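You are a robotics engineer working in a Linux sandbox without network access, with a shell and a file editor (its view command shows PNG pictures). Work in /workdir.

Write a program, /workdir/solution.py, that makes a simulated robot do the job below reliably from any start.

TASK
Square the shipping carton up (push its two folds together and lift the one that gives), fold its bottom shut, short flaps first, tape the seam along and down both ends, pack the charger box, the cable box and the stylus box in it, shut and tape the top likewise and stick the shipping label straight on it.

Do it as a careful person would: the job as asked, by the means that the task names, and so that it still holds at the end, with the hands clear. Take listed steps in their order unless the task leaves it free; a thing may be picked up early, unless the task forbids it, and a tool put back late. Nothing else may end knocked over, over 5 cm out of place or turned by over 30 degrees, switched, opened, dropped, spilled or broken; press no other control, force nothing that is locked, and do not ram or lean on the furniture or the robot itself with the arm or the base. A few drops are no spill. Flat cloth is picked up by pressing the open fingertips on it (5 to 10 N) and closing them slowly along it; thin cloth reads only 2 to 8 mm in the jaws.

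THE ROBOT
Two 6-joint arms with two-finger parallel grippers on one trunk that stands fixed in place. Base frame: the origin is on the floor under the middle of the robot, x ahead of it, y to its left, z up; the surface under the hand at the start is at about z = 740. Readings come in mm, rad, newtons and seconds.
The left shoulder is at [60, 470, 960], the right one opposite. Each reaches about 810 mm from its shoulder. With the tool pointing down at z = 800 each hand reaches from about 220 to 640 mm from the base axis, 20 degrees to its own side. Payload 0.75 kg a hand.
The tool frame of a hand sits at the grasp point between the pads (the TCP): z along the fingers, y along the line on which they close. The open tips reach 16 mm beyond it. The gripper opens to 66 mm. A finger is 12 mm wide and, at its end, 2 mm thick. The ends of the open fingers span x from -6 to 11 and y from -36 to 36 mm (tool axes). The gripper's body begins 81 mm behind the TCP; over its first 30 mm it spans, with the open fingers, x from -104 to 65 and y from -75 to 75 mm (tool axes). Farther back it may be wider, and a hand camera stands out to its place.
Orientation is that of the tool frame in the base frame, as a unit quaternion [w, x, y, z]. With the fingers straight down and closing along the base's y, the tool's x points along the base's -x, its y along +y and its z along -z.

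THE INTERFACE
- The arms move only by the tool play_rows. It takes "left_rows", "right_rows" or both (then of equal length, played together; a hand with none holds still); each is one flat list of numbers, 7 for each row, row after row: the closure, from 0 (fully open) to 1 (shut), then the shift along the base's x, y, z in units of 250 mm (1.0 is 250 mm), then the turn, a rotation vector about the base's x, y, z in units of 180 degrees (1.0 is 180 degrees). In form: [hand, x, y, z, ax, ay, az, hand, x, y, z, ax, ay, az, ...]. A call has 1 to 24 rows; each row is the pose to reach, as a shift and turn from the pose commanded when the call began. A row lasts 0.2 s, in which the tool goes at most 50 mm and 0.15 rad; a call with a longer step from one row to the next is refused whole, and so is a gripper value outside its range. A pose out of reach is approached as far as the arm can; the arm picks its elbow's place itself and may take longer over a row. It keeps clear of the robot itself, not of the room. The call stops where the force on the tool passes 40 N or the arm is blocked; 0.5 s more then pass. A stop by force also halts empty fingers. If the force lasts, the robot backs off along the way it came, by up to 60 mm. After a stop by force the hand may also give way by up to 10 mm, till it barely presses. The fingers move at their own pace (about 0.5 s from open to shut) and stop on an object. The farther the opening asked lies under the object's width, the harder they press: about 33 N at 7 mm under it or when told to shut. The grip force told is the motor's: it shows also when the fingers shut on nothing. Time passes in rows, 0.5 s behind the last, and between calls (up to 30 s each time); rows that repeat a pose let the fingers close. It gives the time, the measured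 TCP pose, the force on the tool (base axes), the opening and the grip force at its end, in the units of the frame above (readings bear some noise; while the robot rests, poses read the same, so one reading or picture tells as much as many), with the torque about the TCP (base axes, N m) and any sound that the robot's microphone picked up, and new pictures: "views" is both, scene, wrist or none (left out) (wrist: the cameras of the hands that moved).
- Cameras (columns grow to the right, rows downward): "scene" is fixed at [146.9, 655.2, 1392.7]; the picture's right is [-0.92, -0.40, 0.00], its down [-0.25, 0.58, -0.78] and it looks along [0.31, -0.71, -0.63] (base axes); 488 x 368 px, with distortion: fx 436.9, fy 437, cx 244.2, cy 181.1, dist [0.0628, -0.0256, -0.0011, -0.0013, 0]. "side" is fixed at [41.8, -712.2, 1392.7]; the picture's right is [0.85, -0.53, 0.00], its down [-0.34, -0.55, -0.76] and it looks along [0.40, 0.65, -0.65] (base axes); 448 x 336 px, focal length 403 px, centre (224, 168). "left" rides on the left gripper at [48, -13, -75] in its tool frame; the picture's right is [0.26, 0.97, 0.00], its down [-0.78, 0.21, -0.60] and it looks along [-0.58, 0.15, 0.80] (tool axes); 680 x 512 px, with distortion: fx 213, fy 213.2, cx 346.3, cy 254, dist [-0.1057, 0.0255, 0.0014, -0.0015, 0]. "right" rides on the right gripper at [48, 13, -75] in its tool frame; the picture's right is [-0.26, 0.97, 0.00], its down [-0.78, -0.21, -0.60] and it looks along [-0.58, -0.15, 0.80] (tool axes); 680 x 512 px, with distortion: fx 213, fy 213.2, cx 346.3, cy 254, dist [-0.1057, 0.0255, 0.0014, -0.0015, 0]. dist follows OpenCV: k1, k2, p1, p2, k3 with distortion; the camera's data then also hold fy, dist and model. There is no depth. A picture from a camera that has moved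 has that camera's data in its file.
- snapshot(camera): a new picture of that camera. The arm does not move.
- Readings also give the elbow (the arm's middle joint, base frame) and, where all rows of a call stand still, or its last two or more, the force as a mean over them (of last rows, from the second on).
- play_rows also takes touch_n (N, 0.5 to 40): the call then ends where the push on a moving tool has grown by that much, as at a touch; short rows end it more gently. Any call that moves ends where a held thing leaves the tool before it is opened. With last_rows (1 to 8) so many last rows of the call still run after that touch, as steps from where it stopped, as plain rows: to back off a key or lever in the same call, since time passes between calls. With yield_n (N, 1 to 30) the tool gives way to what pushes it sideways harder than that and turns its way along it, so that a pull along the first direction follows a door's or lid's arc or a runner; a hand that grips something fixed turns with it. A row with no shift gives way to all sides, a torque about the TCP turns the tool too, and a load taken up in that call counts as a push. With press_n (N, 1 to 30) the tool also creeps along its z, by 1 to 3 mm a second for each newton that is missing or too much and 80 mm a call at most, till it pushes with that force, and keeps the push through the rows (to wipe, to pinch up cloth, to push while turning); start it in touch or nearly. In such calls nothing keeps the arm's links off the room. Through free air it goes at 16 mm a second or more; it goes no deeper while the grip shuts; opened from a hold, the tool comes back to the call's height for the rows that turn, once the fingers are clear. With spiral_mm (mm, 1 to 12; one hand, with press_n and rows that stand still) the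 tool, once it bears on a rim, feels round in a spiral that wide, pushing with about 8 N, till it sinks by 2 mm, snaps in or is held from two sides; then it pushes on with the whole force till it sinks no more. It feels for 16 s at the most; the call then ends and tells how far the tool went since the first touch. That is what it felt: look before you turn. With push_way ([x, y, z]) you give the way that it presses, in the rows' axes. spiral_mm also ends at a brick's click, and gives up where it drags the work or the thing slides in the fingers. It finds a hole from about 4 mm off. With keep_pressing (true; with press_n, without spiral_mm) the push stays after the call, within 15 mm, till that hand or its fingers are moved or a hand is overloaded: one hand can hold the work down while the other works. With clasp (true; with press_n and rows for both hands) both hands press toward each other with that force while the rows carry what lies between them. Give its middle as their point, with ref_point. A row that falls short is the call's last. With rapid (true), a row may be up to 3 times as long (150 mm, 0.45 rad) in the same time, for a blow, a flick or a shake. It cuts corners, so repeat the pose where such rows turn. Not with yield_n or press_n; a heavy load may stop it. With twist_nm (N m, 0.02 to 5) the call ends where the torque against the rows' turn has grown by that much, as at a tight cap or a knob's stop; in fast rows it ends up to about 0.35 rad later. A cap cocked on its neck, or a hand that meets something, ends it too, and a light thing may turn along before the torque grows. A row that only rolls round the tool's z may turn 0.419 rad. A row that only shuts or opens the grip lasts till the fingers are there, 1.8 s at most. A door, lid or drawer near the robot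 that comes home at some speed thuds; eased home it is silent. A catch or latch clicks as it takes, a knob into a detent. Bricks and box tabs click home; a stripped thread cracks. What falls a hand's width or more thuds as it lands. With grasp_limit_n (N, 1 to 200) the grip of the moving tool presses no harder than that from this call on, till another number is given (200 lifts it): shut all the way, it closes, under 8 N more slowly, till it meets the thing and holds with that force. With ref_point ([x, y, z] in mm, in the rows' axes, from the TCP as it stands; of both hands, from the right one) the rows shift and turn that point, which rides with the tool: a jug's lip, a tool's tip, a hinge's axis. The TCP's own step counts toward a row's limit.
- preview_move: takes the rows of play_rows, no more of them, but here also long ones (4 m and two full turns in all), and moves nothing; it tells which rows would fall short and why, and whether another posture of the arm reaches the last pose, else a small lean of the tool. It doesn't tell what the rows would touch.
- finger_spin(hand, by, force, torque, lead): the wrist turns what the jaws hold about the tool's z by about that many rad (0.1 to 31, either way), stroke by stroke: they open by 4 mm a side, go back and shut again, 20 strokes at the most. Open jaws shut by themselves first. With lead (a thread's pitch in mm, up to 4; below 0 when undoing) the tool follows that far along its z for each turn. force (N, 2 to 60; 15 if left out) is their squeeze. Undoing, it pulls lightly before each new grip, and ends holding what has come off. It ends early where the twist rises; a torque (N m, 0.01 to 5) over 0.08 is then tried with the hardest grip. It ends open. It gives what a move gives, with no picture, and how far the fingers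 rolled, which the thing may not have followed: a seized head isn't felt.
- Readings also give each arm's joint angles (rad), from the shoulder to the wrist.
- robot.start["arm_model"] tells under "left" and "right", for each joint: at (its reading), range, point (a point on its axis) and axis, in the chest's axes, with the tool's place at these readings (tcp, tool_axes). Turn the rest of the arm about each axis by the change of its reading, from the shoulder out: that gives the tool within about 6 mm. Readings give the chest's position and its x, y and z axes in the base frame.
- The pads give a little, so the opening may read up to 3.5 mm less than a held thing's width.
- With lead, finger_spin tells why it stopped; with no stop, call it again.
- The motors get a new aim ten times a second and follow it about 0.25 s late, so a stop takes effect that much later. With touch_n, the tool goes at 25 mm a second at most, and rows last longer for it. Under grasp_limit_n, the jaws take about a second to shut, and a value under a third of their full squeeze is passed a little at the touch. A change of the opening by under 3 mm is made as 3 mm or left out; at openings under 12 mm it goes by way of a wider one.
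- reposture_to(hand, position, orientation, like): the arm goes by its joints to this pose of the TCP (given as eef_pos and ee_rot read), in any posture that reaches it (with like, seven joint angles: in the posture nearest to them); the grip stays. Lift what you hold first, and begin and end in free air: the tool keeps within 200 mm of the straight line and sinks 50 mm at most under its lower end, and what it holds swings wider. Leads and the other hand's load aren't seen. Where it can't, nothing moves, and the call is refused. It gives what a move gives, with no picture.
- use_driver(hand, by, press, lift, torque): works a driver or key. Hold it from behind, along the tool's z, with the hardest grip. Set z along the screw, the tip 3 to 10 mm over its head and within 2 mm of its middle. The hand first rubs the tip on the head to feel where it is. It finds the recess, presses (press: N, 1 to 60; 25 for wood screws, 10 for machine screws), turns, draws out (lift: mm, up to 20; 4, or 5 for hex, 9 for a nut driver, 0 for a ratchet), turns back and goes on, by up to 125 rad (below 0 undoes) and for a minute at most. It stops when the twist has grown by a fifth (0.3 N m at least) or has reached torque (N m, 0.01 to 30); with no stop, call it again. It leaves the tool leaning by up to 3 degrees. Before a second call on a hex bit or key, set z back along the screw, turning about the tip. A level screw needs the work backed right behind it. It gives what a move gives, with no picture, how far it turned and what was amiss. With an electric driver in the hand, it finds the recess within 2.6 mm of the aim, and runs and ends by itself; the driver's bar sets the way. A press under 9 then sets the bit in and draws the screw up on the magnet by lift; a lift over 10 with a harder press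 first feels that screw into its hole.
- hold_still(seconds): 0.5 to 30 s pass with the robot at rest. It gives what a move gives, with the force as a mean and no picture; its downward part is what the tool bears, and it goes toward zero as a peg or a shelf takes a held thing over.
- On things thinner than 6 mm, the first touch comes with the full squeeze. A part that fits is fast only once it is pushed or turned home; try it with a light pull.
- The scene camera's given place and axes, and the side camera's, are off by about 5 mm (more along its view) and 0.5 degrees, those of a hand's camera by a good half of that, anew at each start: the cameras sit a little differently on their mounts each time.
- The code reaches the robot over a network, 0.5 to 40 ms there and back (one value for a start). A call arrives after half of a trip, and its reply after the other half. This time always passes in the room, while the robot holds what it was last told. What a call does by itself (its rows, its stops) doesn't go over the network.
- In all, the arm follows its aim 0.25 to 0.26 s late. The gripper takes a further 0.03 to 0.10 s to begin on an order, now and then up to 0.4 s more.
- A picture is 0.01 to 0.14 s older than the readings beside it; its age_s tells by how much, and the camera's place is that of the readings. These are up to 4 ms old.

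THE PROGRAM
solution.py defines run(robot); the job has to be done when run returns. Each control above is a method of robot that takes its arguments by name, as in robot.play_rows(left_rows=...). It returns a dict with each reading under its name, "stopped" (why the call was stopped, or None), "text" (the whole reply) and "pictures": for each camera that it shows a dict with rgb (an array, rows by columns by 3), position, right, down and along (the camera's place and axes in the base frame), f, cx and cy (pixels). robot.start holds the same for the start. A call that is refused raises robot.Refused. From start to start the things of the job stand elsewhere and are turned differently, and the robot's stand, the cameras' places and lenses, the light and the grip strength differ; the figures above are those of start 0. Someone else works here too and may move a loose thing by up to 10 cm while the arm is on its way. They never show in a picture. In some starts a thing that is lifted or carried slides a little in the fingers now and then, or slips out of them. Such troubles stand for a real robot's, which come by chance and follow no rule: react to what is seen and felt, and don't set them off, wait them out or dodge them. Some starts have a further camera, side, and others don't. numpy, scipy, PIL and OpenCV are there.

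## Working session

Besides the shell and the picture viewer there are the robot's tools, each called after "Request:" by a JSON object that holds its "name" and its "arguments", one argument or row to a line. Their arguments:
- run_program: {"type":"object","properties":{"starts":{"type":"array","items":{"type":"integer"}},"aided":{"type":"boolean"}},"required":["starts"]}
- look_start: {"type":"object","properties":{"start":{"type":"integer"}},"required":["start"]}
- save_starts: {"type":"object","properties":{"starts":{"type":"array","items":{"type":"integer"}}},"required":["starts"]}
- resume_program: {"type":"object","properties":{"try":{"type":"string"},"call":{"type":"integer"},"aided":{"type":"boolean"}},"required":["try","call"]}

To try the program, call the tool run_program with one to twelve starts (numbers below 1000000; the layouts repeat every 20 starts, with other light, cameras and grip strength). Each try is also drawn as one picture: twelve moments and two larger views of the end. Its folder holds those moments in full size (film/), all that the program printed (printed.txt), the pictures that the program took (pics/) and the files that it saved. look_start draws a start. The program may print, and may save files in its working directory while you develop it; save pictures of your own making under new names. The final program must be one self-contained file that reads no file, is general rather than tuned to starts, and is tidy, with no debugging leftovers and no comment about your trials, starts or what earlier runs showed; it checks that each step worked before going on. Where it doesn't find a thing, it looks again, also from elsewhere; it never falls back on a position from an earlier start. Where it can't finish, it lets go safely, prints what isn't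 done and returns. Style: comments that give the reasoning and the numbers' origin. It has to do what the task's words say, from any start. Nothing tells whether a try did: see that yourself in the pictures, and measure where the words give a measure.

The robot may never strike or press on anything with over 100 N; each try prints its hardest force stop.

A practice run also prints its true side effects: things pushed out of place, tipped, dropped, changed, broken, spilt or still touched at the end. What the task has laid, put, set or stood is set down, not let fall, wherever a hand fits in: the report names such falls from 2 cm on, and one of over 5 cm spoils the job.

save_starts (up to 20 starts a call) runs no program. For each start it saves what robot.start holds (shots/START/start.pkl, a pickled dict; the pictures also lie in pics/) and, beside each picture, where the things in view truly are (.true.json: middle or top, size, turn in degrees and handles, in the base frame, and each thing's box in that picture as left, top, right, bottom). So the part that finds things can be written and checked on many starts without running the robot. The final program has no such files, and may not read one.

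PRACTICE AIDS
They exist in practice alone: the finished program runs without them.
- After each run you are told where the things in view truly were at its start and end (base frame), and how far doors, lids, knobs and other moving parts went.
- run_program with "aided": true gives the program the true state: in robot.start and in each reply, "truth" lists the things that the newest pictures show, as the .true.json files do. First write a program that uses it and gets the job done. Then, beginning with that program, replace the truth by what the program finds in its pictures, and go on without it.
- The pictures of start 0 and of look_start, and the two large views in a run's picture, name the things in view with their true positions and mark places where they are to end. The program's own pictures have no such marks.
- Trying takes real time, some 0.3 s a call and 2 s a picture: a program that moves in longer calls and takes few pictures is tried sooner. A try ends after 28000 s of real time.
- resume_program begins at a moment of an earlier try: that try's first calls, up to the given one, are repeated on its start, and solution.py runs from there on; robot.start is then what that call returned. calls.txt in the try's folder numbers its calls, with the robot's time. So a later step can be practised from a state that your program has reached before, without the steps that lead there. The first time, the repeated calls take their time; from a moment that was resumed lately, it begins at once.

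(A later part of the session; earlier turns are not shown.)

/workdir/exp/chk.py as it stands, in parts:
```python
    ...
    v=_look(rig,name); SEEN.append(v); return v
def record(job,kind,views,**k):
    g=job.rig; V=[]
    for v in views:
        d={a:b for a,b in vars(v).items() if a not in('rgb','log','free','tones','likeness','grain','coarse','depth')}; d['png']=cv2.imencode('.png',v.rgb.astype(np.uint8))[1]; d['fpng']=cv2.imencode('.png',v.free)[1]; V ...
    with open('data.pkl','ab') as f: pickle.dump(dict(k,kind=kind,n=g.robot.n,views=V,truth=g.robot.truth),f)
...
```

```bash
cd /workdir && cat src/30_view.py src/40_calibrate.py
```

```text
# ------------------------------------------------------------------- pictures

# Lightness, blueness and greenness, measured in the cameras' pictures: of the wood, and counted from that
# the middle and the spread of the other colours.
WOOD = vec(4.55, -0.53, 0)
COLOURS = {name: np.float32(numbers) for name, numbers in {
    "brown": ((0.05, 0, 0.02), (0.3, 0.13, 0.06)), "white": ((0.8, 0.48, 0), (0.22, 0.16, 0.07)),
    "black": ((-0.4, 0.52, 0), (0.35, 0.17, 0.07)), "blue": ((0.1, 1.3, 0), (0.4, 0.28, 0.12)),
    "red": ((-0.1, -0.45, -0.36), (0.35, 0.22, 0.12)), "orange": ((0, -0.5, 0.1), (0.35, 0.17, 0.09))}.items()}


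class View:
    """A picture with its camera's lens and pose (x right, y down, z along)."""

    def __init__(self, picture):
        self.rgb = np.asarray(picture["rgb"], np.float32)
        self.prepare()
        self.focal = vec(picture["f"], picture.get("fy", picture["f"]))
        self.centre = vec(picture["cx"], picture["cy"])
        self.dist = np.asarray(picture.get("dist", np.zeros(5)), float)
        u, _, v = np.linalg.svd(np.column_stack([picture["right"], picture["down"], picture["along"]]))
        self.camera = pose(picture["position"], u @ v)
        self.free = np.ones(self.rgb.shape[:2], np.uint8)

    def prepare(self):
        # Differences of logarithms depend neither on the brightness nor on the colour cast.
        self.log = np.log(cv2.GaussianBlur(self.rgb, (0, 0), 0.8) + 6)
        height, width = self.rgb.shape[:2]
        self.coarse = np.dstack(np.meshgrid(np.arange(1.5, width, 4), np.arange(1.5, height, 4)))
        self.depth = np.full(self.coarse.shape[:2], 1e4, np.float32)

    def tones(self):
        """Lightness, blueness and greenness of each pixel, counted from those of the table's wood."""
        tones = self.log @ np.float32([[1 / 3, -1, -0.5], [1 / 3, 0, 1], [1 / 3, 1, -0.5]])
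        x, y, _ = self.on_plane(self.coarse, TABLE).T
        some = self.sample(tones, self.coarse).reshape(-1, 3)
        wood = (np.abs(some[:, 1:] - WOOD[1:]) < (0.22, 0.1)).all(1) & (np.hypot(x - 450, y + 200) < 600)
        return tones - np.float32(np.median(some[wood], 0) if wood.sum() > 200 else WOOD)

    def likeness(self):
        """For each colour how much each pixel looks like it, from 0 to 255."""
        odds = {name: np.exp(-0.5 * (((self.tones - middle) / spread) ** 2 @ np.ones(3, np.float32)).clip(0, 60))
                for name, (middle, spread) in COLOURS.items()}
        total = sum(odds.values()) + 1e-4
        return {name: np.uint8(255 * odds[name] / total) for name in odds}

    def grain(self):
        """How clearly an edge runs through each pixel, and which way: cosine and sine of twice its normal's angle."""
        gx, gy = (cv2.Sobel(self.tones[..., :2], cv2.CV_32F, *d) / 8 for d in ((1, 0), (0, 1)))
        strength = (gx * gx + gy * gy).sum(2) + 0.025 ** 2
        return cv2.GaussianBlur(np.dstack([(gx * gx - gy * gy).sum(2) / strength, 2 * (gx * gy).sum(2) / strength]), (0, 0), 1.5)

    def support(self, points, tangents):
        """How much the picture speaks for an edge at each point, or against it; 0 where it is not seen."""
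        pixels, normals = self.across(points, tangents)
        (c, s), (x, y) = np.moveaxis(self.sample(self.grain, pixels), -1, 0), np.moveaxis(normals, -1, 0)
        return (c * (x * x - y * y) + s * 2 * x * y - 0.25) * self.sees(pixels, points)

    def like(self, colour, pixels):
        return self.sample(self.likeness[colour], pixels) / 255

    def project(self, points, camera=None):
        """Pixels of points; far off the picture for those behind the lens or outside its field."""
        camera = self.camera if camera is None else camera
        c = (points - camera[:3, 3]) @ camera[:3, :3]
        depth = np.maximum(c[..., 2], 1.0)
        x, y = c[..., 0] / depth, c[..., 1] / depth
        r2 = x * x + y * y
        k1, k2, p1, p2 = self.dist[:4]
        scale = 1 + k1 * r2 + k2 * r2 * r2
        pixels = np.stack([x * scale + 2 * p1 * x * y + p2 * (r2 + 2 * x * x),
                           y * scale + p1 * (r2 + 2 * y * y) + 2 * p2 * x * y], -1) * self.focal + self.centre
        pixels[(c[..., 2] <= 1) | (r2 > (6 if k2 > 0 else 1))] = -1000
        return pixels

    def rays(self, pixels):
        """Directions in the base frame that the pixels look along."""
        lens = np.array([[self.focal[0], 0, self.centre[0]], [0, self.focal[1], self.centre[1]], [0, 0, 1]])
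        plain = cv2.undistortPointsIter(np.asarray(pixels, float).reshape(-1, 1, 2), lens, self.dist, None, None,
                                        (cv2.TERM_CRITERIA_COUNT, 30, 0))[:, 0]
        return np.c_[plain, np.ones(len(plain))] @ self.camera[:3, :3].T

    def on_plane(self, pixels, height):
        rays = self.rays(pixels)
        eye = self.camera[:3, 3]
        return eye + rays * ((height - eye[2]) / np.minimum(rays[:, 2], -1e-3))[:, None]

    def sample(self, image, pixels, border=0):
        flat = np.asarray(pixels, np.float32).reshape(-1, 2)
        padded = np.r_[flat, np.zeros((-len(flat) % 1024, 2), np.float32)].reshape(-1, 1024, 2)
        out = cv2.remap(image, padded, None, cv2.INTER_LINEAR, borderValue=border)
        return out.reshape((-1,) + image.shape[2:])[:len(flat)].reshape(pixels.shape[:-1] + image.shape[2:])

    def sees(self, pixels, points=None):
        """Which pixels show neither arm; and, given their points, nothing else in front of these."""
        free = self.sample(self.free * 255, pixels) == 255
        if points is None:
            return free
        return free & (self.sample(self.depth, (pixels - 1.5) / 4, 1e4) > np.linalg.norm(points - self.camera[:3, 3], axis=-1))

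    def hide(self, balls):
        """Mark what lies behind these balls as not seen."""
        height, width = self.free.shape
        hidden = behind(self.camera[:3, 3], self.rays(self.coarse), balls).reshape(self.depth.shape)
        self.free[np.kron(hidden, np.ones((4, 4)))[:height, :width] > 0] = 0

    def shade(self, blocks):
        """Note how far the sight goes before it meets one of these blocks."""
        depth = first_hit(self.camera[:3, 3], self.rays(self.coarse), blocks)
        self.depth = cv2.erode(depth.reshape(self.depth.shape).astype(np.float32), np.ones((3, 3)))

    def across(self, points, tangents, camera=None):
        """Pixels of points on edges, and the edges' normals there: outward where a face lies to the left."""
        pixels = self.project(points, camera)
        along = self.project(points + tangents, camera) - pixels
        along /= np.linalg.norm(along, axis=-1, keepdims=True) + 1e-9
        return pixels, np.stack([-along[..., 1], along[..., 0]], -1)

    def edges(self, image, points, tangents, reach, camera=None, signed=True, least=0.05):
        """The strongest step of the image within reach (pixels) across each edge point."""
        pixels, normals = self.across(points, tangents, camera)
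        s = np.arange(-reach - 1.5, reach + 1.6, 0.5)
        grid = pixels[:, None] + normals[:, None] * s[:, None]
        sideways = normals[:, None, ::-1] * (1.5, -1.5)
        profile = sum(self.sample(image, grid + k * sideways) for k in (-1, 0, 1)) / 3
        step, s = profile[:, :-4] - profile[:, 4:], s[2:-2]
        step = step if signed else np.linalg.norm(step.reshape(step.shape[:2] + (-1,)), axis=2)
        peaks = (step[:, 1:-1] >= step[:, :-2]) & (step[:, 1:-1] > step[:, 2:])
        # Very strong steps count little more than clear ones, so that the nearer of two wins.
        k = 1 + np.argmax((np.minimum(step, 0.3 + 0.2 * step) * np.exp(-0.5 * (s / reach) ** 2))[:, 1:-1] * peaks, 1)
        a, b, c = (step[np.arange(len(k)), k + d] for d in (-1, 0, 1))
        found = s[k] + 0.5 * np.clip((a - c) / (2 * (a - 2 * b + c) - 1e-9), -0.5, 0.5)
        seen = self.sees(grid, points[:, None]).all(1)
        return pixels + normals * found[:, None], normals, seen & (b > least) & (b >= np.maximum(a, c)), seen


def behind(eye, rays, balls):
    """Which rays from the eye meet one of the balls (those round the eye itself apart)."""
    centres = balls[:, :3] - eye
    distance = np.linalg.norm(centres, axis=1)
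    cos = np.sqrt(1 - np.minimum(balls[:, 3] / distance, 1) ** 2)
    outside = distance > balls[:, 3] + 5
    rays = rays / np.linalg.norm(rays, axis=1, keepdims=True)
    return (rays @ (centres / distance[:, None]).T > cos)[:, outside].any(1)


def first_hit(eye, rays, blocks):
    """How far each ray goes from the eye till it meets a block."""
    rays, depth = rays / np.linalg.norm(rays, axis=1, keepdims=True), np.full(len(rays), 1e4)
    for frame, half in blocks:
        faces = (np.array([-half, half]) - at(frame, eye))[:, None] / (rays @ frame[:3, :3].T + 1e-12)
        enter, leave = faces.min(0).max(1), faces.max(0).min(1)
        depth = np.where((0 < enter) & (enter < leave), np.minimum(depth, enter), depth)
    return depth


def edge_points(segments, count):
    """Points spread over the segments, and the segments' directions at them."""
    segments = np.asarray(segments, float)
    s = np.linspace(0.07, 0.93, count)[:, None]
    points = segments[:, None, 0] * (1 - s) + segments[:, None, 1] * s
    along = segments[:, 1] - segments[:, 0]
    return points.reshape(-1, 3), np.repeat(along / np.linalg.norm(along, axis=1, keepdims=True), count, 0)


def placed_camera(view, arm, error=None):
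    """The true pose of a hand's camera when it took the view."""
    error = arm.error if error is None else error
    told = inv(forward(arm.hand, view.joints)) @ view.told
    return arm.true(view.joints, error) @ nudged(told, error[9:])


def look(rig, name):
    view = View(rig.robot.snapshot(camera=name)["pictures"][name])
    view.name, view.told = name, view.camera
    if name in HANDS:
        view.joints = rig.arms[name].joints
        view.camera = placed_camera(view, rig.arms[name])
    else:
        view.camera = rig.fixed[name]
    view.hide(np.vstack([a.balls(a.joints, a.width) for a in rig.arms.values()]))
    return view


def look_round(rig):
    return [look(rig, name) for name in (*HANDS, *rig.fixed)]


def gaze(rig, hand, target, headings, dips, distance, rolls=(90, -90)):
    """Point the hand so that the target shows between its camera's edge and its fingers."""
    runs = [[tipped(target, *way, (40, 0, distance))] for way in itertools.product(headings, dips, rolls)]
    _, q, room = rig.best(hand, runs, enough=40)
    if room > 15:
        rig.travel(hand, q)


def viewpoints(rig, hand, target, distances, tilts, count=400):
    """Joint angles, found by chance, at which the hand points at the target from free air."""
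    arm, random, found = rig.arms[hand], np.random.default_rng(1), []
    for _ in range(count):
        z = (turn(EZ, random.uniform(0, 360)) @ turn(EX, random.uniform(*tilts)))[:3, :3] @ -EZ
        tool = aim(target - z * random.uniform(*distances), z, random.normal(size=3))
        for flip in (False, True):
            q = arm.solve(tool, flip)
            if slack(q) > 0.2 and abs(q[3]) < 1.5 and abs(q[5]) < 2.2 and abs(q[4]) > 0.25 and rig.room(hand, q) > 30:
                found.append(q)
    return found


# ---------------------------------------------------------------- calibration
# The flat carton is the pattern. Its frame: origin on the table under its middle, x toward the top
# flaps, y toward the left fold. It is 370 x 254 mm; the long flaps reach to 127, the short to 123.

def flat_outline():
    """The flat carton's upper edges, the card to their left; the first ten make the outline."""
    def top(x, y):
        return x, y, 12.5 if y < 35 else 11.5 - 0.03 * (y - 38)
    outline = [(127, -182, 127, 32), (123, 38, 123, 182), (53, -182, 127, -182), (123, 182, 53, 182)]
    slots = [(127, 32, 53, 32), (53, 38, 123, 38)]
    folds = [(-48, -185, 48, -185), (48, 185, -48, 185)]

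    def mirrored(lines):
        return lines + [(-c, d, -a, b) for a, b, c, d in lines]
    return [(top(a, b), top(c, d)) for a, b, c, d in mirrored(outline) + folds + mirrored(slots)]


def card_image(view):
    """Card is brighter than the wood, and yellower."""
    return 2 * view.log[..., 1] - view.log[..., 0]


def slopes(view, image, blur):
    smooth = cv2.GaussianBlur(image, (0, 0), blur)
    return np.dstack([cv2.Sobel(smooth, cv2.CV_32F, *d) / 8 * view.free for d in ((1, 0), (0, 1))])


def find_flat(view, x=(230, 600), y=(-480, -60), yaw=(-40, 50)):
    """The flat carton's pose that fits the view best, roughly."""
    slope = slopes(view, card_image(view), 3.5)
    points, tangents = edge_points(flat_outline()[:10], 5)
    spots = np.dstack(np.meshgrid(np.arange(*x, 8), np.arange(*y, 8), TABLE)[:3]).reshape(-1, 1, 3)
    best = (-np.inf, None)
    for angle in np.arange(*yaw, 3):
        turned = turn(EZ, angle)
        pixels, normals = view.across(spots + at(turned, points), at(turned, tangents))
        score = np.clip(-(view.sample(slope, pixels) * normals).sum(2), -0.01, 0.025).sum(1)
        best = max(best, (score.max(), pose(spots[score.argmax(), 0]) @ turned), key=lambda b: b[0])
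    return best[1]


def locate_camera(view, flat, degrees, mm=30):
    """The camera's pose over the flat carton and its covariance; None if the edges do not fit."""
    points, tangents = edge_points(flat_outline(), 14)
    points, tangents = at(flat, points), tangents @ flat[:3, :3].T
    image = card_image(view)
    slope = slopes(view, image, 2.5)

    def score(d):
        pixels, normals = view.across(points[:140:2], tangents[:140:2], nudged(view.camera, d))
        return np.clip(-(view.sample(slope, pixels) * normals).sum(1), 0, 0.03).sum()

    steps = np.radians(np.arange(-degrees, degrees + 0.1, 1.5))
    d = max((vec(0, 0, 0, *w) for w in itertools.product(steps, repeat=3)), key=score)
    for reach in (12, 10, 7, 5, 3, 2.5):
        pixels, normals, good, seen = view.edges(image, points, tangents, reach, nudged(view.camera, d))
        good[140:] &= reach <= 5
        if good.sum() < 40:
            return None

        def misfit(d):
            return np.r_[((view.project(points, nudged(view.camera, d)) - pixels) * normals).sum(1)[good], d[:3] / mm]

        fit = optimize.least_squares(misfit, d, loss="soft_l1", f_scale=reach / 6, x_scale=[1] * 3 + [0.005] * 3)
        d = fit.x
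    if (np.abs(fit.fun) < 0.7).sum() < 0.65 * seen.sum():
        return None
    return inv(flat) @ nudged(view.camera, d), np.linalg.inv(fit.jac.T @ fit.jac)


# How large each error may be, from the task sheet: joints (rad), foot, camera place (mm) and axes.
ERROR_SIZE = np.r_[np.radians([0.5, 0.5, 0.5, 3, 3, 3]), 4, 4, 4, 2.5, 2.5, 2.5, np.radians([0.3] * 3)]


def adjust(rig, sightings, flat):
    """Fit the arms' errors and the carton's pose to the sightings; gives that pose and their misfits."""
    noise = np.diag(np.r_[[0.7] * 3, [0.002] * 3] ** 2)
    weights = [np.linalg.inv(np.linalg.cholesky(spread + noise)) for _, _, spread in sightings]

    def misfit(x):
        errors = dict(zip(HANDS, x[3:].reshape(2, -1) * ERROR_SIZE))
        return np.concatenate([weight @ offset(placed_camera(view, rig.arms[view.name], errors[view.name]),
                                               flat_pose(*x[:3]) @ seen)
                               for (view, seen, _), weight in zip(sightings, weights)] + [x[3:]])

    start = np.concatenate([flat[:2, 3], [yaw_of(flat)]] + [rig.arms[hand].error / ERROR_SIZE for hand in HANDS])
    fit = optimize.least_squares(misfit, start, loss="soft_l1", f_scale=2.5)
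    for hand, error in zip(HANDS, fit.x[3:].reshape(2, -1) * ERROR_SIZE):
        rig.arms[hand].error = error
    return flat_pose(*fit.x[:3]), np.linalg.norm(fit.fun[:6 * len(sightings)].reshape(-1, 6), axis=1)


def park(rig, hand):
    """High up on the hand's own side, out of the other's way."""
    rig.travel(hand, vec(0.35, -0.35, 1.75, 0, 1.65, 0.35))


def calibrate(rig):
    """Look at the flat carton from many postures. Gives its pose and the views."""
    views, sightings, flat = [], [], None
    rig.travel("right", aim((330, -270, 1090), (0.1, 0, -1), EY))
    park(rig, "left")
    for hand in ("right", "left"):
        arm = rig.arms[hand]
        if flat is None:
            flat = find_flat(look(rig, hand))
        choice = viewpoints(rig, hand, flat[:3, 3], (220, 420), (0, 60), 1500)
        visited, count = [], 0
        while count < 7 and len(visited) < 14 and choice:
            # Postures that differ most tell the joints' errors apart best.
            q = max(choice, key=lambda q: min((np.linalg.norm((q - v) * (2, 2, 2, 1, 1, 0.5)) for v in visited),
                                              default=-np.abs(q - arm.q).sum()))
            visited.append(q)
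            rig.travel(hand, q)
            views.append(look(rig, hand))
            sighting = locate_camera(views[-1], flat, 3 if count >= 2 else 9)
            if sighting is not None:
                count += 1
                sightings.append((views[-1],) + sighting)
                flat, misfits = adjust(rig, sightings, flat)
        park(rig, hand)
    print(len(views), np.round(misfits, 1))
    for name in rig.fixed:
        views.append(look(rig, name))
        sighting = locate_camera(views[-1], flat, 1.5, 1.5)
        print('   fixed',name,None if sighting is None else offset(rig.fixed[name],flat @ sighting[0])*(1,1,1,57,57,57))
        if sighting is not None:
            views[-1].camera = rig.fixed[name] = flat @ sighting[0]
    for view in views[:-len(rig.fixed)]:
        view.camera = placed_camera(view, rig.arms[view.name])
    return flat, views
```

```bash
cd /workdir && cat src/50_see.py src/55_see_carton.py src/56_see_held.py; cat ld.py; cat mk20; sed -n 1,200p mock.py
```

```text
# ---------------------------------------------------------- finding the things

CELL = 3.0                                  # mm to a pixel of the plan views
# Mixtures of the tones that show the things' edges.
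WHITER, BLUER, REDDER, CARD = (0.7, 0.5, 0), (0, 1, 0), (0, 0, -1.5), (1, 0.5, 1.67)
WHOLE_TABLE = (100, 960, -900, 620)


def plan_view(views, colour, height, region):
    """How much each place at this height has the colour, from -1 to 1, by all views; 0 where none sees it."""
    x, y = np.meshgrid(np.arange(*region[:2], CELL), np.arange(*region[2:], CELL))
    points = np.dstack([x, y, np.full(x.shape, TABLE + height)])
    total, weights = 0, 1e-5
    for view in views:
        pixels, sight = view.project(points), view.camera[:3, 3] - points
        # Near and steep views count most.
        weight = view.sees(pixels, points) * np.maximum(sight[..., 2], 0) / (sight ** 2).sum(2)
        total, weights = total + weight * (2 * view.like(colour, pixels) - 1), weights + weight
    return np.float32(total / weights)


def oblong(length, width, x0=0, y0=0):
    """A shape tells how far each point lies outside it."""
    return lambda x, y: np.maximum(np.abs(x - x0) - length / 2, np.abs(y - y0) - width / 2)


def match(views, colour, height, region, shape, size, yaws, ground=None):
    """The poses at which a shape of this colour, with a rim of another colour or of the ground's, fits best."""
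    plan = plan_view(views, colour, height, region)
    rest = plan_view(views, ground, height, region) if ground else -plan
    x, y = np.meshgrid(*[CELL * np.arange(-(size // CELL), size // CELL + 1)] * 2)
    scores = []
    for yaw in np.radians(yaws):
        out = shape(np.cos(yaw) * x + np.sin(yaw) * y, np.cos(yaw) * y - np.sin(yaw) * x)
        scores.append(sum(cv2.filter2D(image, -1, np.float32(part / part.sum() / 2), borderType=cv2.BORDER_CONSTANT)
                          for image, part in ((plan, out < 0), (rest, (out > 0) & (out < 15)))))
    best, which = np.max(scores, 0), np.argmax(scores, 0)
    peaks = np.argwhere((best == ndimage.maximum_filter(best, 25)) & (best > max(best.max() - 0.25, 0.1)))
    return [flat_pose(region[0] + CELL * i, region[2] + CELL * j, yaws[which[j, i]], TABLE + height)
            for j, i in sorted(peaks, key=lambda p: -best[tuple(p)])[:3]]


def surest(fits):
    """Of (thing, share) pairs the one with the greatest share."""
    return max(fits, key=lambda fit: fit[1], default=(None, 0))


def fit_edges(views, images, outline, start, spread, reaches, signed=True, noise=0.7):
    """Fit a model's numbers to the edges in the views. outline(numbers, view) gives points and tangents, and spread
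    how far off each number may be. Gives the numbers, and the share of the visible edges that they explain."""
    numbers = start = np.asarray(start, float)
    steps = np.diag(np.asarray(spread, float))
    for reach in reaches:
        slopes_, misfits, scales, count = [np.zeros((0, len(start)))], [np.zeros(0)], [np.zeros(0)], 0
        for view, image in zip(views, images):
            points, tangents, shown = outline(numbers, view)
            if not shown.any():
                continue
            points, tangents = points[shown], tangents[shown]
            # Reach and misfit are in mm at the thing, since the cameras' own errors are.
            size = np.median(np.linalg.norm(points - view.camera[:3, 3], axis=1)) / view.focal[0]
            pixels, normals, good, seen = view.edges(image, points, tangents, max(reach / size, 2), signed=signed)
            here, weight = view.project(points), size / (noise + 0.5 * size)
            there = np.array([view.project(outline(numbers + 0.01 * step, view)[0][shown]) for step in steps])
            slopes_.append(weight * ((there - here) * normals).sum(2).T[good] / 0.01)
            misfits.append(weight * ((pixels - here) * normals).sum(1)[good])
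            scales.append(np.full(good.sum(), max(0.4 * reach * weight / size, 1)))
            count += seen.sum()
        slope, misfit, prior = np.vstack(slopes_), np.concatenate(misfits), (start - numbers) / spread
        d = np.zeros(len(start))
        for _ in range(8):
            weighted = slope.T / (1 + ((misfit - slope @ d) / np.concatenate(scales)) ** 2)
            d = np.linalg.solve(weighted @ slope + 4 * np.eye(len(d)), weighted @ misfit + 4 * prior)
        numbers = numbers + d * spread
    return numbers, (np.abs(misfit - slope @ d) < 1.5).sum() / (count + 5)


def fit_lying(views, tone, frame, edges, reaches=(8, 5, 3)):
    """Fit the place and turn of a thing on the table. edges(eye) gives its outline as seen from there, in its frame."""
    outlines = {view: edge_points(edges(at(inv(frame), view.camera[:3, 3])), 8) for view in views}

    def placed(d):
        return frame @ flat_pose(*d, 0)

    def outline(d, view):
        points, tangents = outlines[view]
        return at(placed(d), points), tangents @ placed(d)[:3, :3].T, np.ones(len(points), bool)

    d, share = fit_edges(views, [view.tones @ np.float32(tone) for view in views], outline, (0, 0, 0), (8, 8, 6), reaches)
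    return placed(d), share


def loop(corners):
    return list(zip(corners, np.roll(corners, -1, 0)))


def silhouette(size, eye):
    """The edges round a box at the origin as seen from the eye, the box to their left."""
    edges = set()
    for k, s in itertools.product(range(3), (-1, 1)):
        if s * eye[k] > size[k] / 2:
            face = [tuple(np.roll((s, u, s * v), k)) for u, v in ((1, 1), (-1, 1), (-1, -1), (1, -1))]
            edges |= set(zip(face, face[1:] + face[:1]))
    return [np.multiply(edge, size) / 2 for edge in sorted(edges) if edge[::-1] not in edges]


def around(frame, reach):
    return frame[0, 3] - reach, frame[0, 3] + reach, frame[1, 3] - reach, frame[1, 3] + reach


def shade(job, views, *ignore):
    for view in views:
        view.shade(job.rig.blocks(("table", "unknown") + ignore))


def find_table(job, views):
    """The table's front and left edges: up to them the wood outweighs all else."""
    x0, _, y0, _ = WHOLE_TABLE
    wood = plan_view(views, "brown", 0, WHOLE_TABLE) - 0.1

    def cells(start, a, b):
        return slice(int((a - start) / CELL), int((b - start) / CELL))

    job.front = 450 - CELL * np.argmax(np.cumsum(wood[cells(y0, -600, 200), cells(x0, x0, 450)].mean(0)[::-1]))
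    job.left_edge = CELL * np.argmax(np.cumsum(wood[cells(y0, 0, 620), cells(x0, job.front, job.front + 450)].mean(1)))


def spot_leaflet(job, views):
    """Its white face rises from the wood along a 420 mm line, and leans back by 20 degrees."""
    face = [(0, -210, 0), (96, -210, 265), (96, 210, 265), (0, 210, 0)]
    feet = match(views, "white", 0, (job.front + 250, 960, -700, 300),
                 lambda x, y: oblong(24, 420, 12)(x, y) + 99 * (x > 24), 240, range(-40, 41, 2))
    for foot in feet[:1]:
        job.put_leaflet(fit_lying(views, WHITER, foot, lambda eye: loop(face), (15, 8, 4))[0] @ shift(96, 0, 0) @ turn(EZ, 90))
    return bool(feet)


def label_edges(eye):
    return loop([(u * LABEL[0] / 2, v * LABEL[1] / 2, 0) for u, v in ((1, 1), (-1, 1), (-1, -1), (1, -1))])


def spot_label(job, views, region):
    """A white oblong on the feeder, which is 75 mm high, dark, and lies under all of it but one end."""
    shade(job, views, "label", "feeder")
    label, share = surest(fit_lying(views, WHITER, frame, label_edges)
                          for frame in match(views, "white", 75, region, oblong(*LABEL), 90, range(-90, 90, 4)))
    print('   label share %.2f' % share)
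    if share < 0.35:
        return False
    dark = plan_view(views, "black", 75, around(label, 120))
    ends = [at(label, [(s * 70, y, 0) for y in range(-45, 46, 10)])[:, :2] - label[:2, 3] for s in (1, -1)]
    ahead, back = (dark[tuple(((end + 120) / CELL).astype(int).T[::-1])].mean() for end in ends)
    job.put_label(label @ turn(EZ, 180 * (back > ahead)))
    return True


def spot_gun(job, views, region):
    """The lying gun, by its red parts: the handle and the hub."""
    middle = vec(-90.5, -17.5, 0)
    hub = loop([(38 + 37 * np.cos(a), 10 + 37 * np.sin(a), 26) for a in np.radians(range(0, 360, 20))])

    def shape(x, y):
        return np.minimum(oblong(125, 23, *middle[:2])(x, y), np.hypot(x - 38, y - 10) - 37)

    def edges(eye):
        return [edge + middle for edge in silhouette((125, 21, 28), eye - middle)] + hub

    shade(job, views, "gun")
    gun, share = surest(fit_lying(views, REDDER, moved(frame, -19 * EZ), edges)
                        for frame in match(views, "red", 48, region, shape, 170, range(0, 360, 4)))
    print('   gun share %.2f' % share)
    if share > 0.35:
        job.put_gun(gun)
    return share > 0.35


BOX_COLOURS = {"stylus box": "black", "cable box": "blue", "charger box": "white"}


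def spot_box(job, views, region, box, sizes):
    """The box on the table in this region, lying in one of the ways that the sizes tell."""
    def fits(size):
        for frame in match(views, BOX_COLOURS[box.name], size[2], region, oblong(*size[:2]), size[0] / 2 + 24,
                           range(0, 180, 4), "brown"):
            frame, share = fit_lying(views, BLUER, moved(frame, -size[2] / 2 * EZ), lambda eye: silhouette(size, eye))
            yield (frame, size), share

    shade(job, views, box.name)
    found, share = surest(fit for size in sizes for fit in fits(size))
    print('   %s share %.2f' % (box.name, share))
    if share < 0.25:
        return False
    frame, box.size = found
    job.put(box, frame if box.frame is None or frame[:3, 0] @ box.frame[:3, 0] > 0 else frame @ turn(EZ, 180))
    return True


# ------------------------------------------------------ seeing the carton
# Card differs little from the wood, so the carton is found by its edges alone.

def exposed(view, points, blocks):
    """Which points on the carton's edges its own panels do not hide."""
    sight = points - view.camera[:3, 3]
    return first_hit(view.camera[:3, 3], sight, blocks) > np.linalg.norm(sight, axis=1) - 6


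def search_place(views, carton, reach, turns, step):
    """The carton shifted and turned to where its edges find most support: (support, carton)."""
    spots = np.dstack(np.meshgrid(*[np.arange(-reach, reach + 1, step)] * 2, 0)[:3]).reshape(-1, 1, 3)
    best = (-np.inf, None)
    for yaw in turns:
        turned = carton.changed(yaw=yaw)
        points, tangents = edge_points(turned.edges(), 4)
        scores = 0
        for view in views:
            shown = exposed(view, points, turned.blocks())
            scores = scores + view.support(spots + points[shown], tangents[shown]).sum(1)
        best = max(best, (scores.max(), turned.changed(*spots[scores.argmax(), 0, :2])), key=lambda b: b[0])
    return best


def search_flaps(views, carton):
    """Set each upper flap to the angle with most support; one that no camera sees stays as it is thought to be."""
    for side in (FAR, NEAR, LEFT, RIGHT):
        if side % 2 and carton.flaps[UPPER_FLAPS, [FAR, NEAR]].min() > 35:
            break
        angles = np.arange(-80, 111 if side % 2 else 91, 2.5)
        points, tangents = edge_points([edge for a in angles for edge in carton.flap_edges(side, angle=a)], 6)
        # The other flaps' angles are in doubt too, so only the long ones count as hiding the short ones.
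        blocks = carton.blocks()[:4] + (carton.blocks()[4:8:2] if side % 2 else [])
        scores = sum(view.support(points, tangents) * exposed(view, points, blocks) for view in views)
        scores = scores.reshape(len(angles), -1).sum(1) - np.minimum(np.abs(angles - carton.flaps[UPPER_FLAPS, side]) / 10, 3)
        carton.flaps[UPPER_FLAPS, side] = angles[scores.argmax()]


def fit_carton(views, carton, reaches):
    @functools.cache
    def model(d):
        changed = carton.changed(*d)
        return edge_points(changed.edges(), 7), changed.blocks()

    def outline(d, view):
        (points, tangents), blocks = model(tuple(d))
        return points, tangents, exposed(view, points, blocks)

    d, share = fit_edges(views, [view.tones for view in views], outline, np.zeros(8), (8, 8, 5, 6, 8, 8, 8, 8), reaches, False)
    return carton.changed(*d), share


def measure_carton(views, guesses, wide, taped):
    """The carton as the views show it, from one of the guesses at it; and the share of its edges that were found."""
    reach, turns = (120, range(-44, 45, 4)) if wide else (36, range(-12, 13, 3))
    carton = max((search_place(views, guess, reach, turns, 6) for guess in guesses), key=lambda b: b[0])[1]
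    for reaches in ((6, 4), (4, 3)):
        if not taped:
            search_flaps(views, carton)
        carton, share = fit_carton(views, carton, reaches)
    return carton, share


def tape_gaps(job, views):
    """Where no view shows tape: mm along the seam from its middle, going on down the end walls."""
    along = np.arange(-155, 156, 10)
    points = at(job.carton.frame, np.c_[0 * along, np.clip(along, -END - 2, END + 2), TOP + 1 - np.maximum(np.abs(along) - END, 0)])
    taped = [view.sees(pixels, points) & exposed(view, points, job.carton.blocks()) & (view.like("orange", pixels) > 0.5)
             for view in views for pixels in [view.project(points)]]
    return along[~np.any(taped, 0)]


# ------------------------------------------------- seeing what a hand holds
# What the right hand's camera shows of the gun: the handle, and the end and sides of the plate under the roll.

GRIP = [(-48, -28, -12), (-100, -28, -12), (-152, -28, -12), (-152, -7, -12), (-100, -7, -12), (-48, -7, -12)]
PLATE = [(-9, -34, -29), (-39, -31, -29), (-39, 23, -29), (-9, 23.4, -29)]


def swung(gun, d):
    """The gun shifted in its own axes and turned by degrees about the grip."""
    return gun @ pose(HANDLE + d[:3], rot_of(np.radians(d[3:]))) @ pose(-HANDLE)


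def fit_hold(view, gun):
    """The held gun's pose: it can swing about the fingertips, slide between them, and has some play.
    Its red handle gives that roughly, all edges exactly."""
    handle, d = list(zip(GRIP, GRIP[1:])), np.zeros(6)
    for image, edges, reaches in (
            (view.tones @ np.float32(REDDER), handle + [((-39, -9, -25), (-39, -26, -25))], (15, 12, 8, 5, 3)),
            (view.rgb / 100, handle + [((-39, -29, -25), (-39, 21, -25)), *zip(PLATE, PLATE[1:])], (4, 4, 3, 2, 1, 0.7))):
        points, tangents = edge_points(edges, 10)

        def outline(d, _):
            return at(swung(gun, d), points), tangents @ swung(gun, d)[:3, :3].T, np.ones(len(points), bool)

        d, share = fit_edges([view], [image], outline, d, (12, 3, 8, 3, 20, 8), reaches, image.ndim == 2, 0.5 * (image.ndim == 2))
    return swung(gun, d), share
import glob,pickle,json,os
for f in sorted(glob.glob("/workdir/src/*.py")): exec(compile(open(f).read(),f,"exec"))
from mont import mont
np.set_printoptions(precision=2,suppress=True,linewidth=200)
def last(k=1): return sorted(glob.glob('runs/*'))[-k]
def rpose(r,h):
    w,x,y,z=r[h+'_ee_rot']; return pose(r[h+'_eef_pos'],Rotation.from_quat([x,y,z,w]).as_matrix())
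def q6(r,h): return np.array(r[h+'_joint angles'])[[0,1,3,4,5,6]]
def things(s):
    T={}
    for f in glob.glob(f'shots/{s}/pics/*.true.json'):
        for t in json.load(open(f))['things']: T[t['name']]=t
    return T
def load(D): return pickle.load(open(D+'/log.pkl','rb'))
def plane(v,T,u0,u1,v0,v1,s=2,grid=20,gain=1.0):
    "picture of the plane z=0 of frame T; columns = T's x, rows = T's y"
    X,Y=np.meshgrid(np.arange(u0,u1,1/s),np.arange(v0,v1,1/s)); P=at(T,np.dstack([X,Y,0*X]))
    im=np.clip(v.sample(v.rgb,v.project(P))*gain,0,255).astype(np.uint8)[:,:,::-1].copy()
    if grid:
        for x in range(-1000,1000,grid):
            if u0<x<u1: im[::3,int((x-u0)*s)]=(0,255,255); cv2.putText(im,str(x),(int((x-u0)*s)+1,10),0,.33,(0,0,255),1)
            if v0<x<v1: im[int((x-v0)*s),::3]=(0,255,255); cv2.putText(im,str(x),(0,int((x-v0)*s)-1),0,.33,(0,0,255),1)
    return im
def views(f):
    out=[]
    for d in pickle.load(open(f,'rb')):
        v=View.__new__(View); vars(v).update(d); out.append(v)
    return out
def bgr(v): return np.clip(v.rgb,0,255).astype(np.uint8)[:,:,::-1].copy()
exec(open('/workdir/exp/h.py').read().replace('precision=1','precision=1'))
class _R: pass
def replay(D,n):
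    "Rig-like state at reply n of run D"
    L=load(D); R=_R(); R.truth={}; R.n=n
    for d in L[:n]:
        for t in d.get('truth') or []: R.truth[t['name']]=dict(t,n=d['n'])
        if 'left_eef_pos' in d: R.start=d
    g=Rig(R); RIG[:]=[g]
    for h in HANDS: g.arms[h].error=L[n-1]['err'][h]
    return g
exec(open('/workdir/exp/go.py').read())
def offline(f):
    S=pickle.load(open(f,'rb')); R=_R(); R.truth=S['truth']; R.n=0; R.start=pickle.load(open('/workdir/shots/0/start.pkl','rb'))
    g=Rig(R); RIG[:]=[g]; g.things=S['things']
    for h in HANDS: vars(g.arms[h]).update(S['arms'][h])
    return restore(g,S)
def records(D,kind=None):
    out=[]
    with open(D+'/data.pkl','rb') as f:
        while True:
            try: r=pickle.load(f)
            except EOFError: return out
            if kind is None or r['kind']==kind: out.append(r)
def rviews(r):
    out=[]
    for d in r['views']:
        v=View.__new__(View); vars(v).update(d); v.rgb=cv2.imdecode(d['png'],1).astype(np.float32); v.free=cv2.imdecode(d['fpng'],0); v.prepare(); out.append(v)
    return out
def rjob(r):
    R=_R(); R.truth=r['truth']; R.n=r['n']; R.start=pickle.load(open('/workdir/shots/0/start.pkl','rb'))
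    g=Rig(R); RIG[:]=[g]; g.things=dict(r['things']); g.fixed=r['fixed']
    for h in HANDS: vars(g.arms[h]).update(r['arms'][h])
    return restore(g,r)
def survey_dir(s): return sorted(glob.glob('/workdir/runs/07[789]_start%d'%s))[-1]
def drift(D):
    "calibrated frame <- true frame"
    r=next(iter(records(D,'survey'))); t=r['truth']['shipping carton']; F=flat_pose(*t['centre'][:2],t['yaw'])@turn(EZ,90)@shift(0,-74,0)
    return r['job']['flat']@inv(F)
def overlay(v,segs,img=None,size=300,colour=(0,255,0),pad=12,n=12):
    "crop round the segments, with dots on them"
    P=edge_points(segs,n)[0]; px=v.project(P); ok=px[:,0]>-500
    if ok.sum()<3: return np.zeros((size,size,3),np.uint8)
    px=px[ok]; H,W=v.rgb.shape[:2]; lo=np.maximum(px.min(0),0); hi=np.minimum(px.max(0),(W,H)); c=(lo+hi)/2; r=max((hi-lo).max()/2+pad,10); k=size/2/r
    im=cv2.warpAffine(bgr(v) if img is None else img,np.array([[k,0,size/2-k*c[0]],[0,k,size/2-k*c[1]]]),(size,size),flags=cv2.INTER_LINEAR)
    for p in (px-c)*k+size/2: cv2.circle(im,(int(round(p[0])),int(round(p[1]))),1,colour,-1)
    return im
def tile(ims,cols,f='v/a.png'):
    ims=list(ims)+[np.zeros_like(ims[0])]*(-len(ims)%cols); cv2.imwrite(f,np.vstack([np.hstack(ims[i:i+cols]) for i in range(0,len(ims),cols)]))
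#!/bin/bash
cd /workdir; export OMP_NUM_THREADS=1 OPENBLAS_NUM_THREADS=1
python3 mock.py 0 1 2 3 4 5 6 7 8 9 > /tmp/m1.txt 2>&1 & sleep 1; python3 mock.py 10 11 12 13 14 15 16 17 18 19 > /tmp/m2.txt 2>&1; wait; cat /tmp/m1.txt /tmp/m2.txt | cut -c1-250
"offline kinematic dry run: python3 mock.py [layouts]"
import glob,pickle,json,sys,time,io,contextlib,traceback
src=''.join(open(f).read() for f in sorted(glob.glob('/workdir/src/*.py')))
src=src.replace('if before < 360:','if False:').replace('if free and 3.5 < before - apart() < 14:','if True:').replace('arm.width < 12','False')
open('/tmp/mocksrc.py','w').write(src); exec(compile(src,'/tmp/mocksrc.py','exec'))
np.set_printoptions(precision=1,suppress=True,linewidth=200)
def things(s): return pickle.load(open('/workdir/layouts.pkl','rb'))[s]
class Bot:
    n=0
    def hold_still(s,**k): pass
def send(self,commands,rest=0,**o):
    self.robot.n+=1
    for h in commands:
        a=self.arms[h]; a.joints=a.q; a.reading=forward(h,a.q); a.width=a.opening
        r=self.room(h,a.q,('carton','flaps','worked flaps','table','gun','label','feeder',*BOXES))
        if r<WORST[0]: B=a.balls(a.q)[:-2]; WORST[:]=r,h,['%s:%d'%(f.name,f.lineno) for f in traceback.extract_stack() if f.name[0]!='<'][:-4][-3:]+[n for n,b in self.things.items() if b and abs(clearance(B,b)-r)<.01]
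    self.reply={'stopped':None,'heard':'rip snap'}; return True
def reposture(self,h,q):
    a=self.arms[h]; a.joints=a.q=q; a.reading=forward(h,q); return True
Rig.send=send; Rig.reposture=reposture; Rig.settle=lambda *a,**k:None
WORST=[99]
nop=lambda *a,**k:None
st=cs=watch_gun=watch_label=look_round=look=record=sight_gun=sight_held_label=nop
def tp(T,n): t=T[n]; return flat_pose(t['centre'][0],t['centre'][1],t['yaw'],t['centre'][2])
def sight_box(*a): return True
shade=nop
def sight_flat(job): park(job.rig,'left'); gaze(job.rig,'right',job.flat[:3,3],(0,20),(80,),330,(0,180))
def sight_carton(job,hands=HANDS): carton_views(job,hands)
def tape_gaps(job,v): return [] if job.carton.flaps[0,0]==90 else [-50]*9
def sight_hold(job):
    l=LEAN-8*job.upright+DL; set_hold(job,inv(raised(np.eye(4),90,l))@turn(EY,90,(150,0,-29)))
def sight_label(job,move=True):
    if move: gaze(job.rig,'left',job.label[:3,3],(-20,-50),(65,),170,(0,180,90,-90))
DL=0
EDGES=[(249,444),(189,348),(198,396),(288,390),(198,396),(243,387),(291,300),(198,300),(186,393),(177,342),(249,348),(174,396),(243,339),(200,350),(192,495),(177,345),(294,300),(294,291),(291,396),(189,393)]
def setup(s):
    T=things(s); R=Bot(); R.start=pickle.load(open(f'/workdir/shots/{s}/start.pkl','rb')); g=Rig(R); job=Job(g)
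    F=tp(T,'shipping carton')@turn(EZ,90)@shift(0,-74,0); F[2,3]=TABLE; job.lay_flat(F)
    for b in job.boxes.values(): job.put(b,tp(T,b.name))
    job.put_gun(tp(T,'red tape gun')@shift(0,2,0)); job.put_label(tp(T,'shipping label')@turn(EZ,90))
    F=tp(T,'leaflet'); F[2,3]=TABLE; job.put_leaflet(F)
    job.front,job.left_edge=EDGES[s]
    for h in HANDS: park(g,h)
    return job
if __name__=='__main__':
  for s in map(int,sys.argv[1:]) if sys.argv[1:] else range(20):
    out=io.StringIO(); t=time.time(); msg='ok'; name='setup'; W=[]
    with contextlib.redirect_stdout(out):
        try:
            job=setup(s)
            for name,f in STEPS[1:]:
                WORST[:]=[99]; print('==',name); f(job)
                if WORST[0]<8: W.append('%s %.0f %s %s'%(name,*WORST))
        except Exception as e: msg='%s: %r in %s'%(name,e,[f.name for f in traceback.extract_tb(e.__traceback__)][1:]); traceback.print_exc(file=sys.stdout)
    open('/tmp/mock%d.txt'%s,'w').write(out.getvalue())
    print(s,'%.0fs'%(time.time()-t),msg,W,flush=True)
```

```bash
cd /workdir && sed -i 's/^def record(job,kind,views,\*\*k):/def record(job_,kind,views,**k):/; s/^    g=job.rig; V=\[\]/    g=job_.rig; V=[]/' exp/chk.py && grep -n "def record" -A2 exp/chk.py && ./go 13
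```

```text
6:def record(job_,kind,views,**k):
7-    g=job_.rig; V=[]
8-    for v in views:
```

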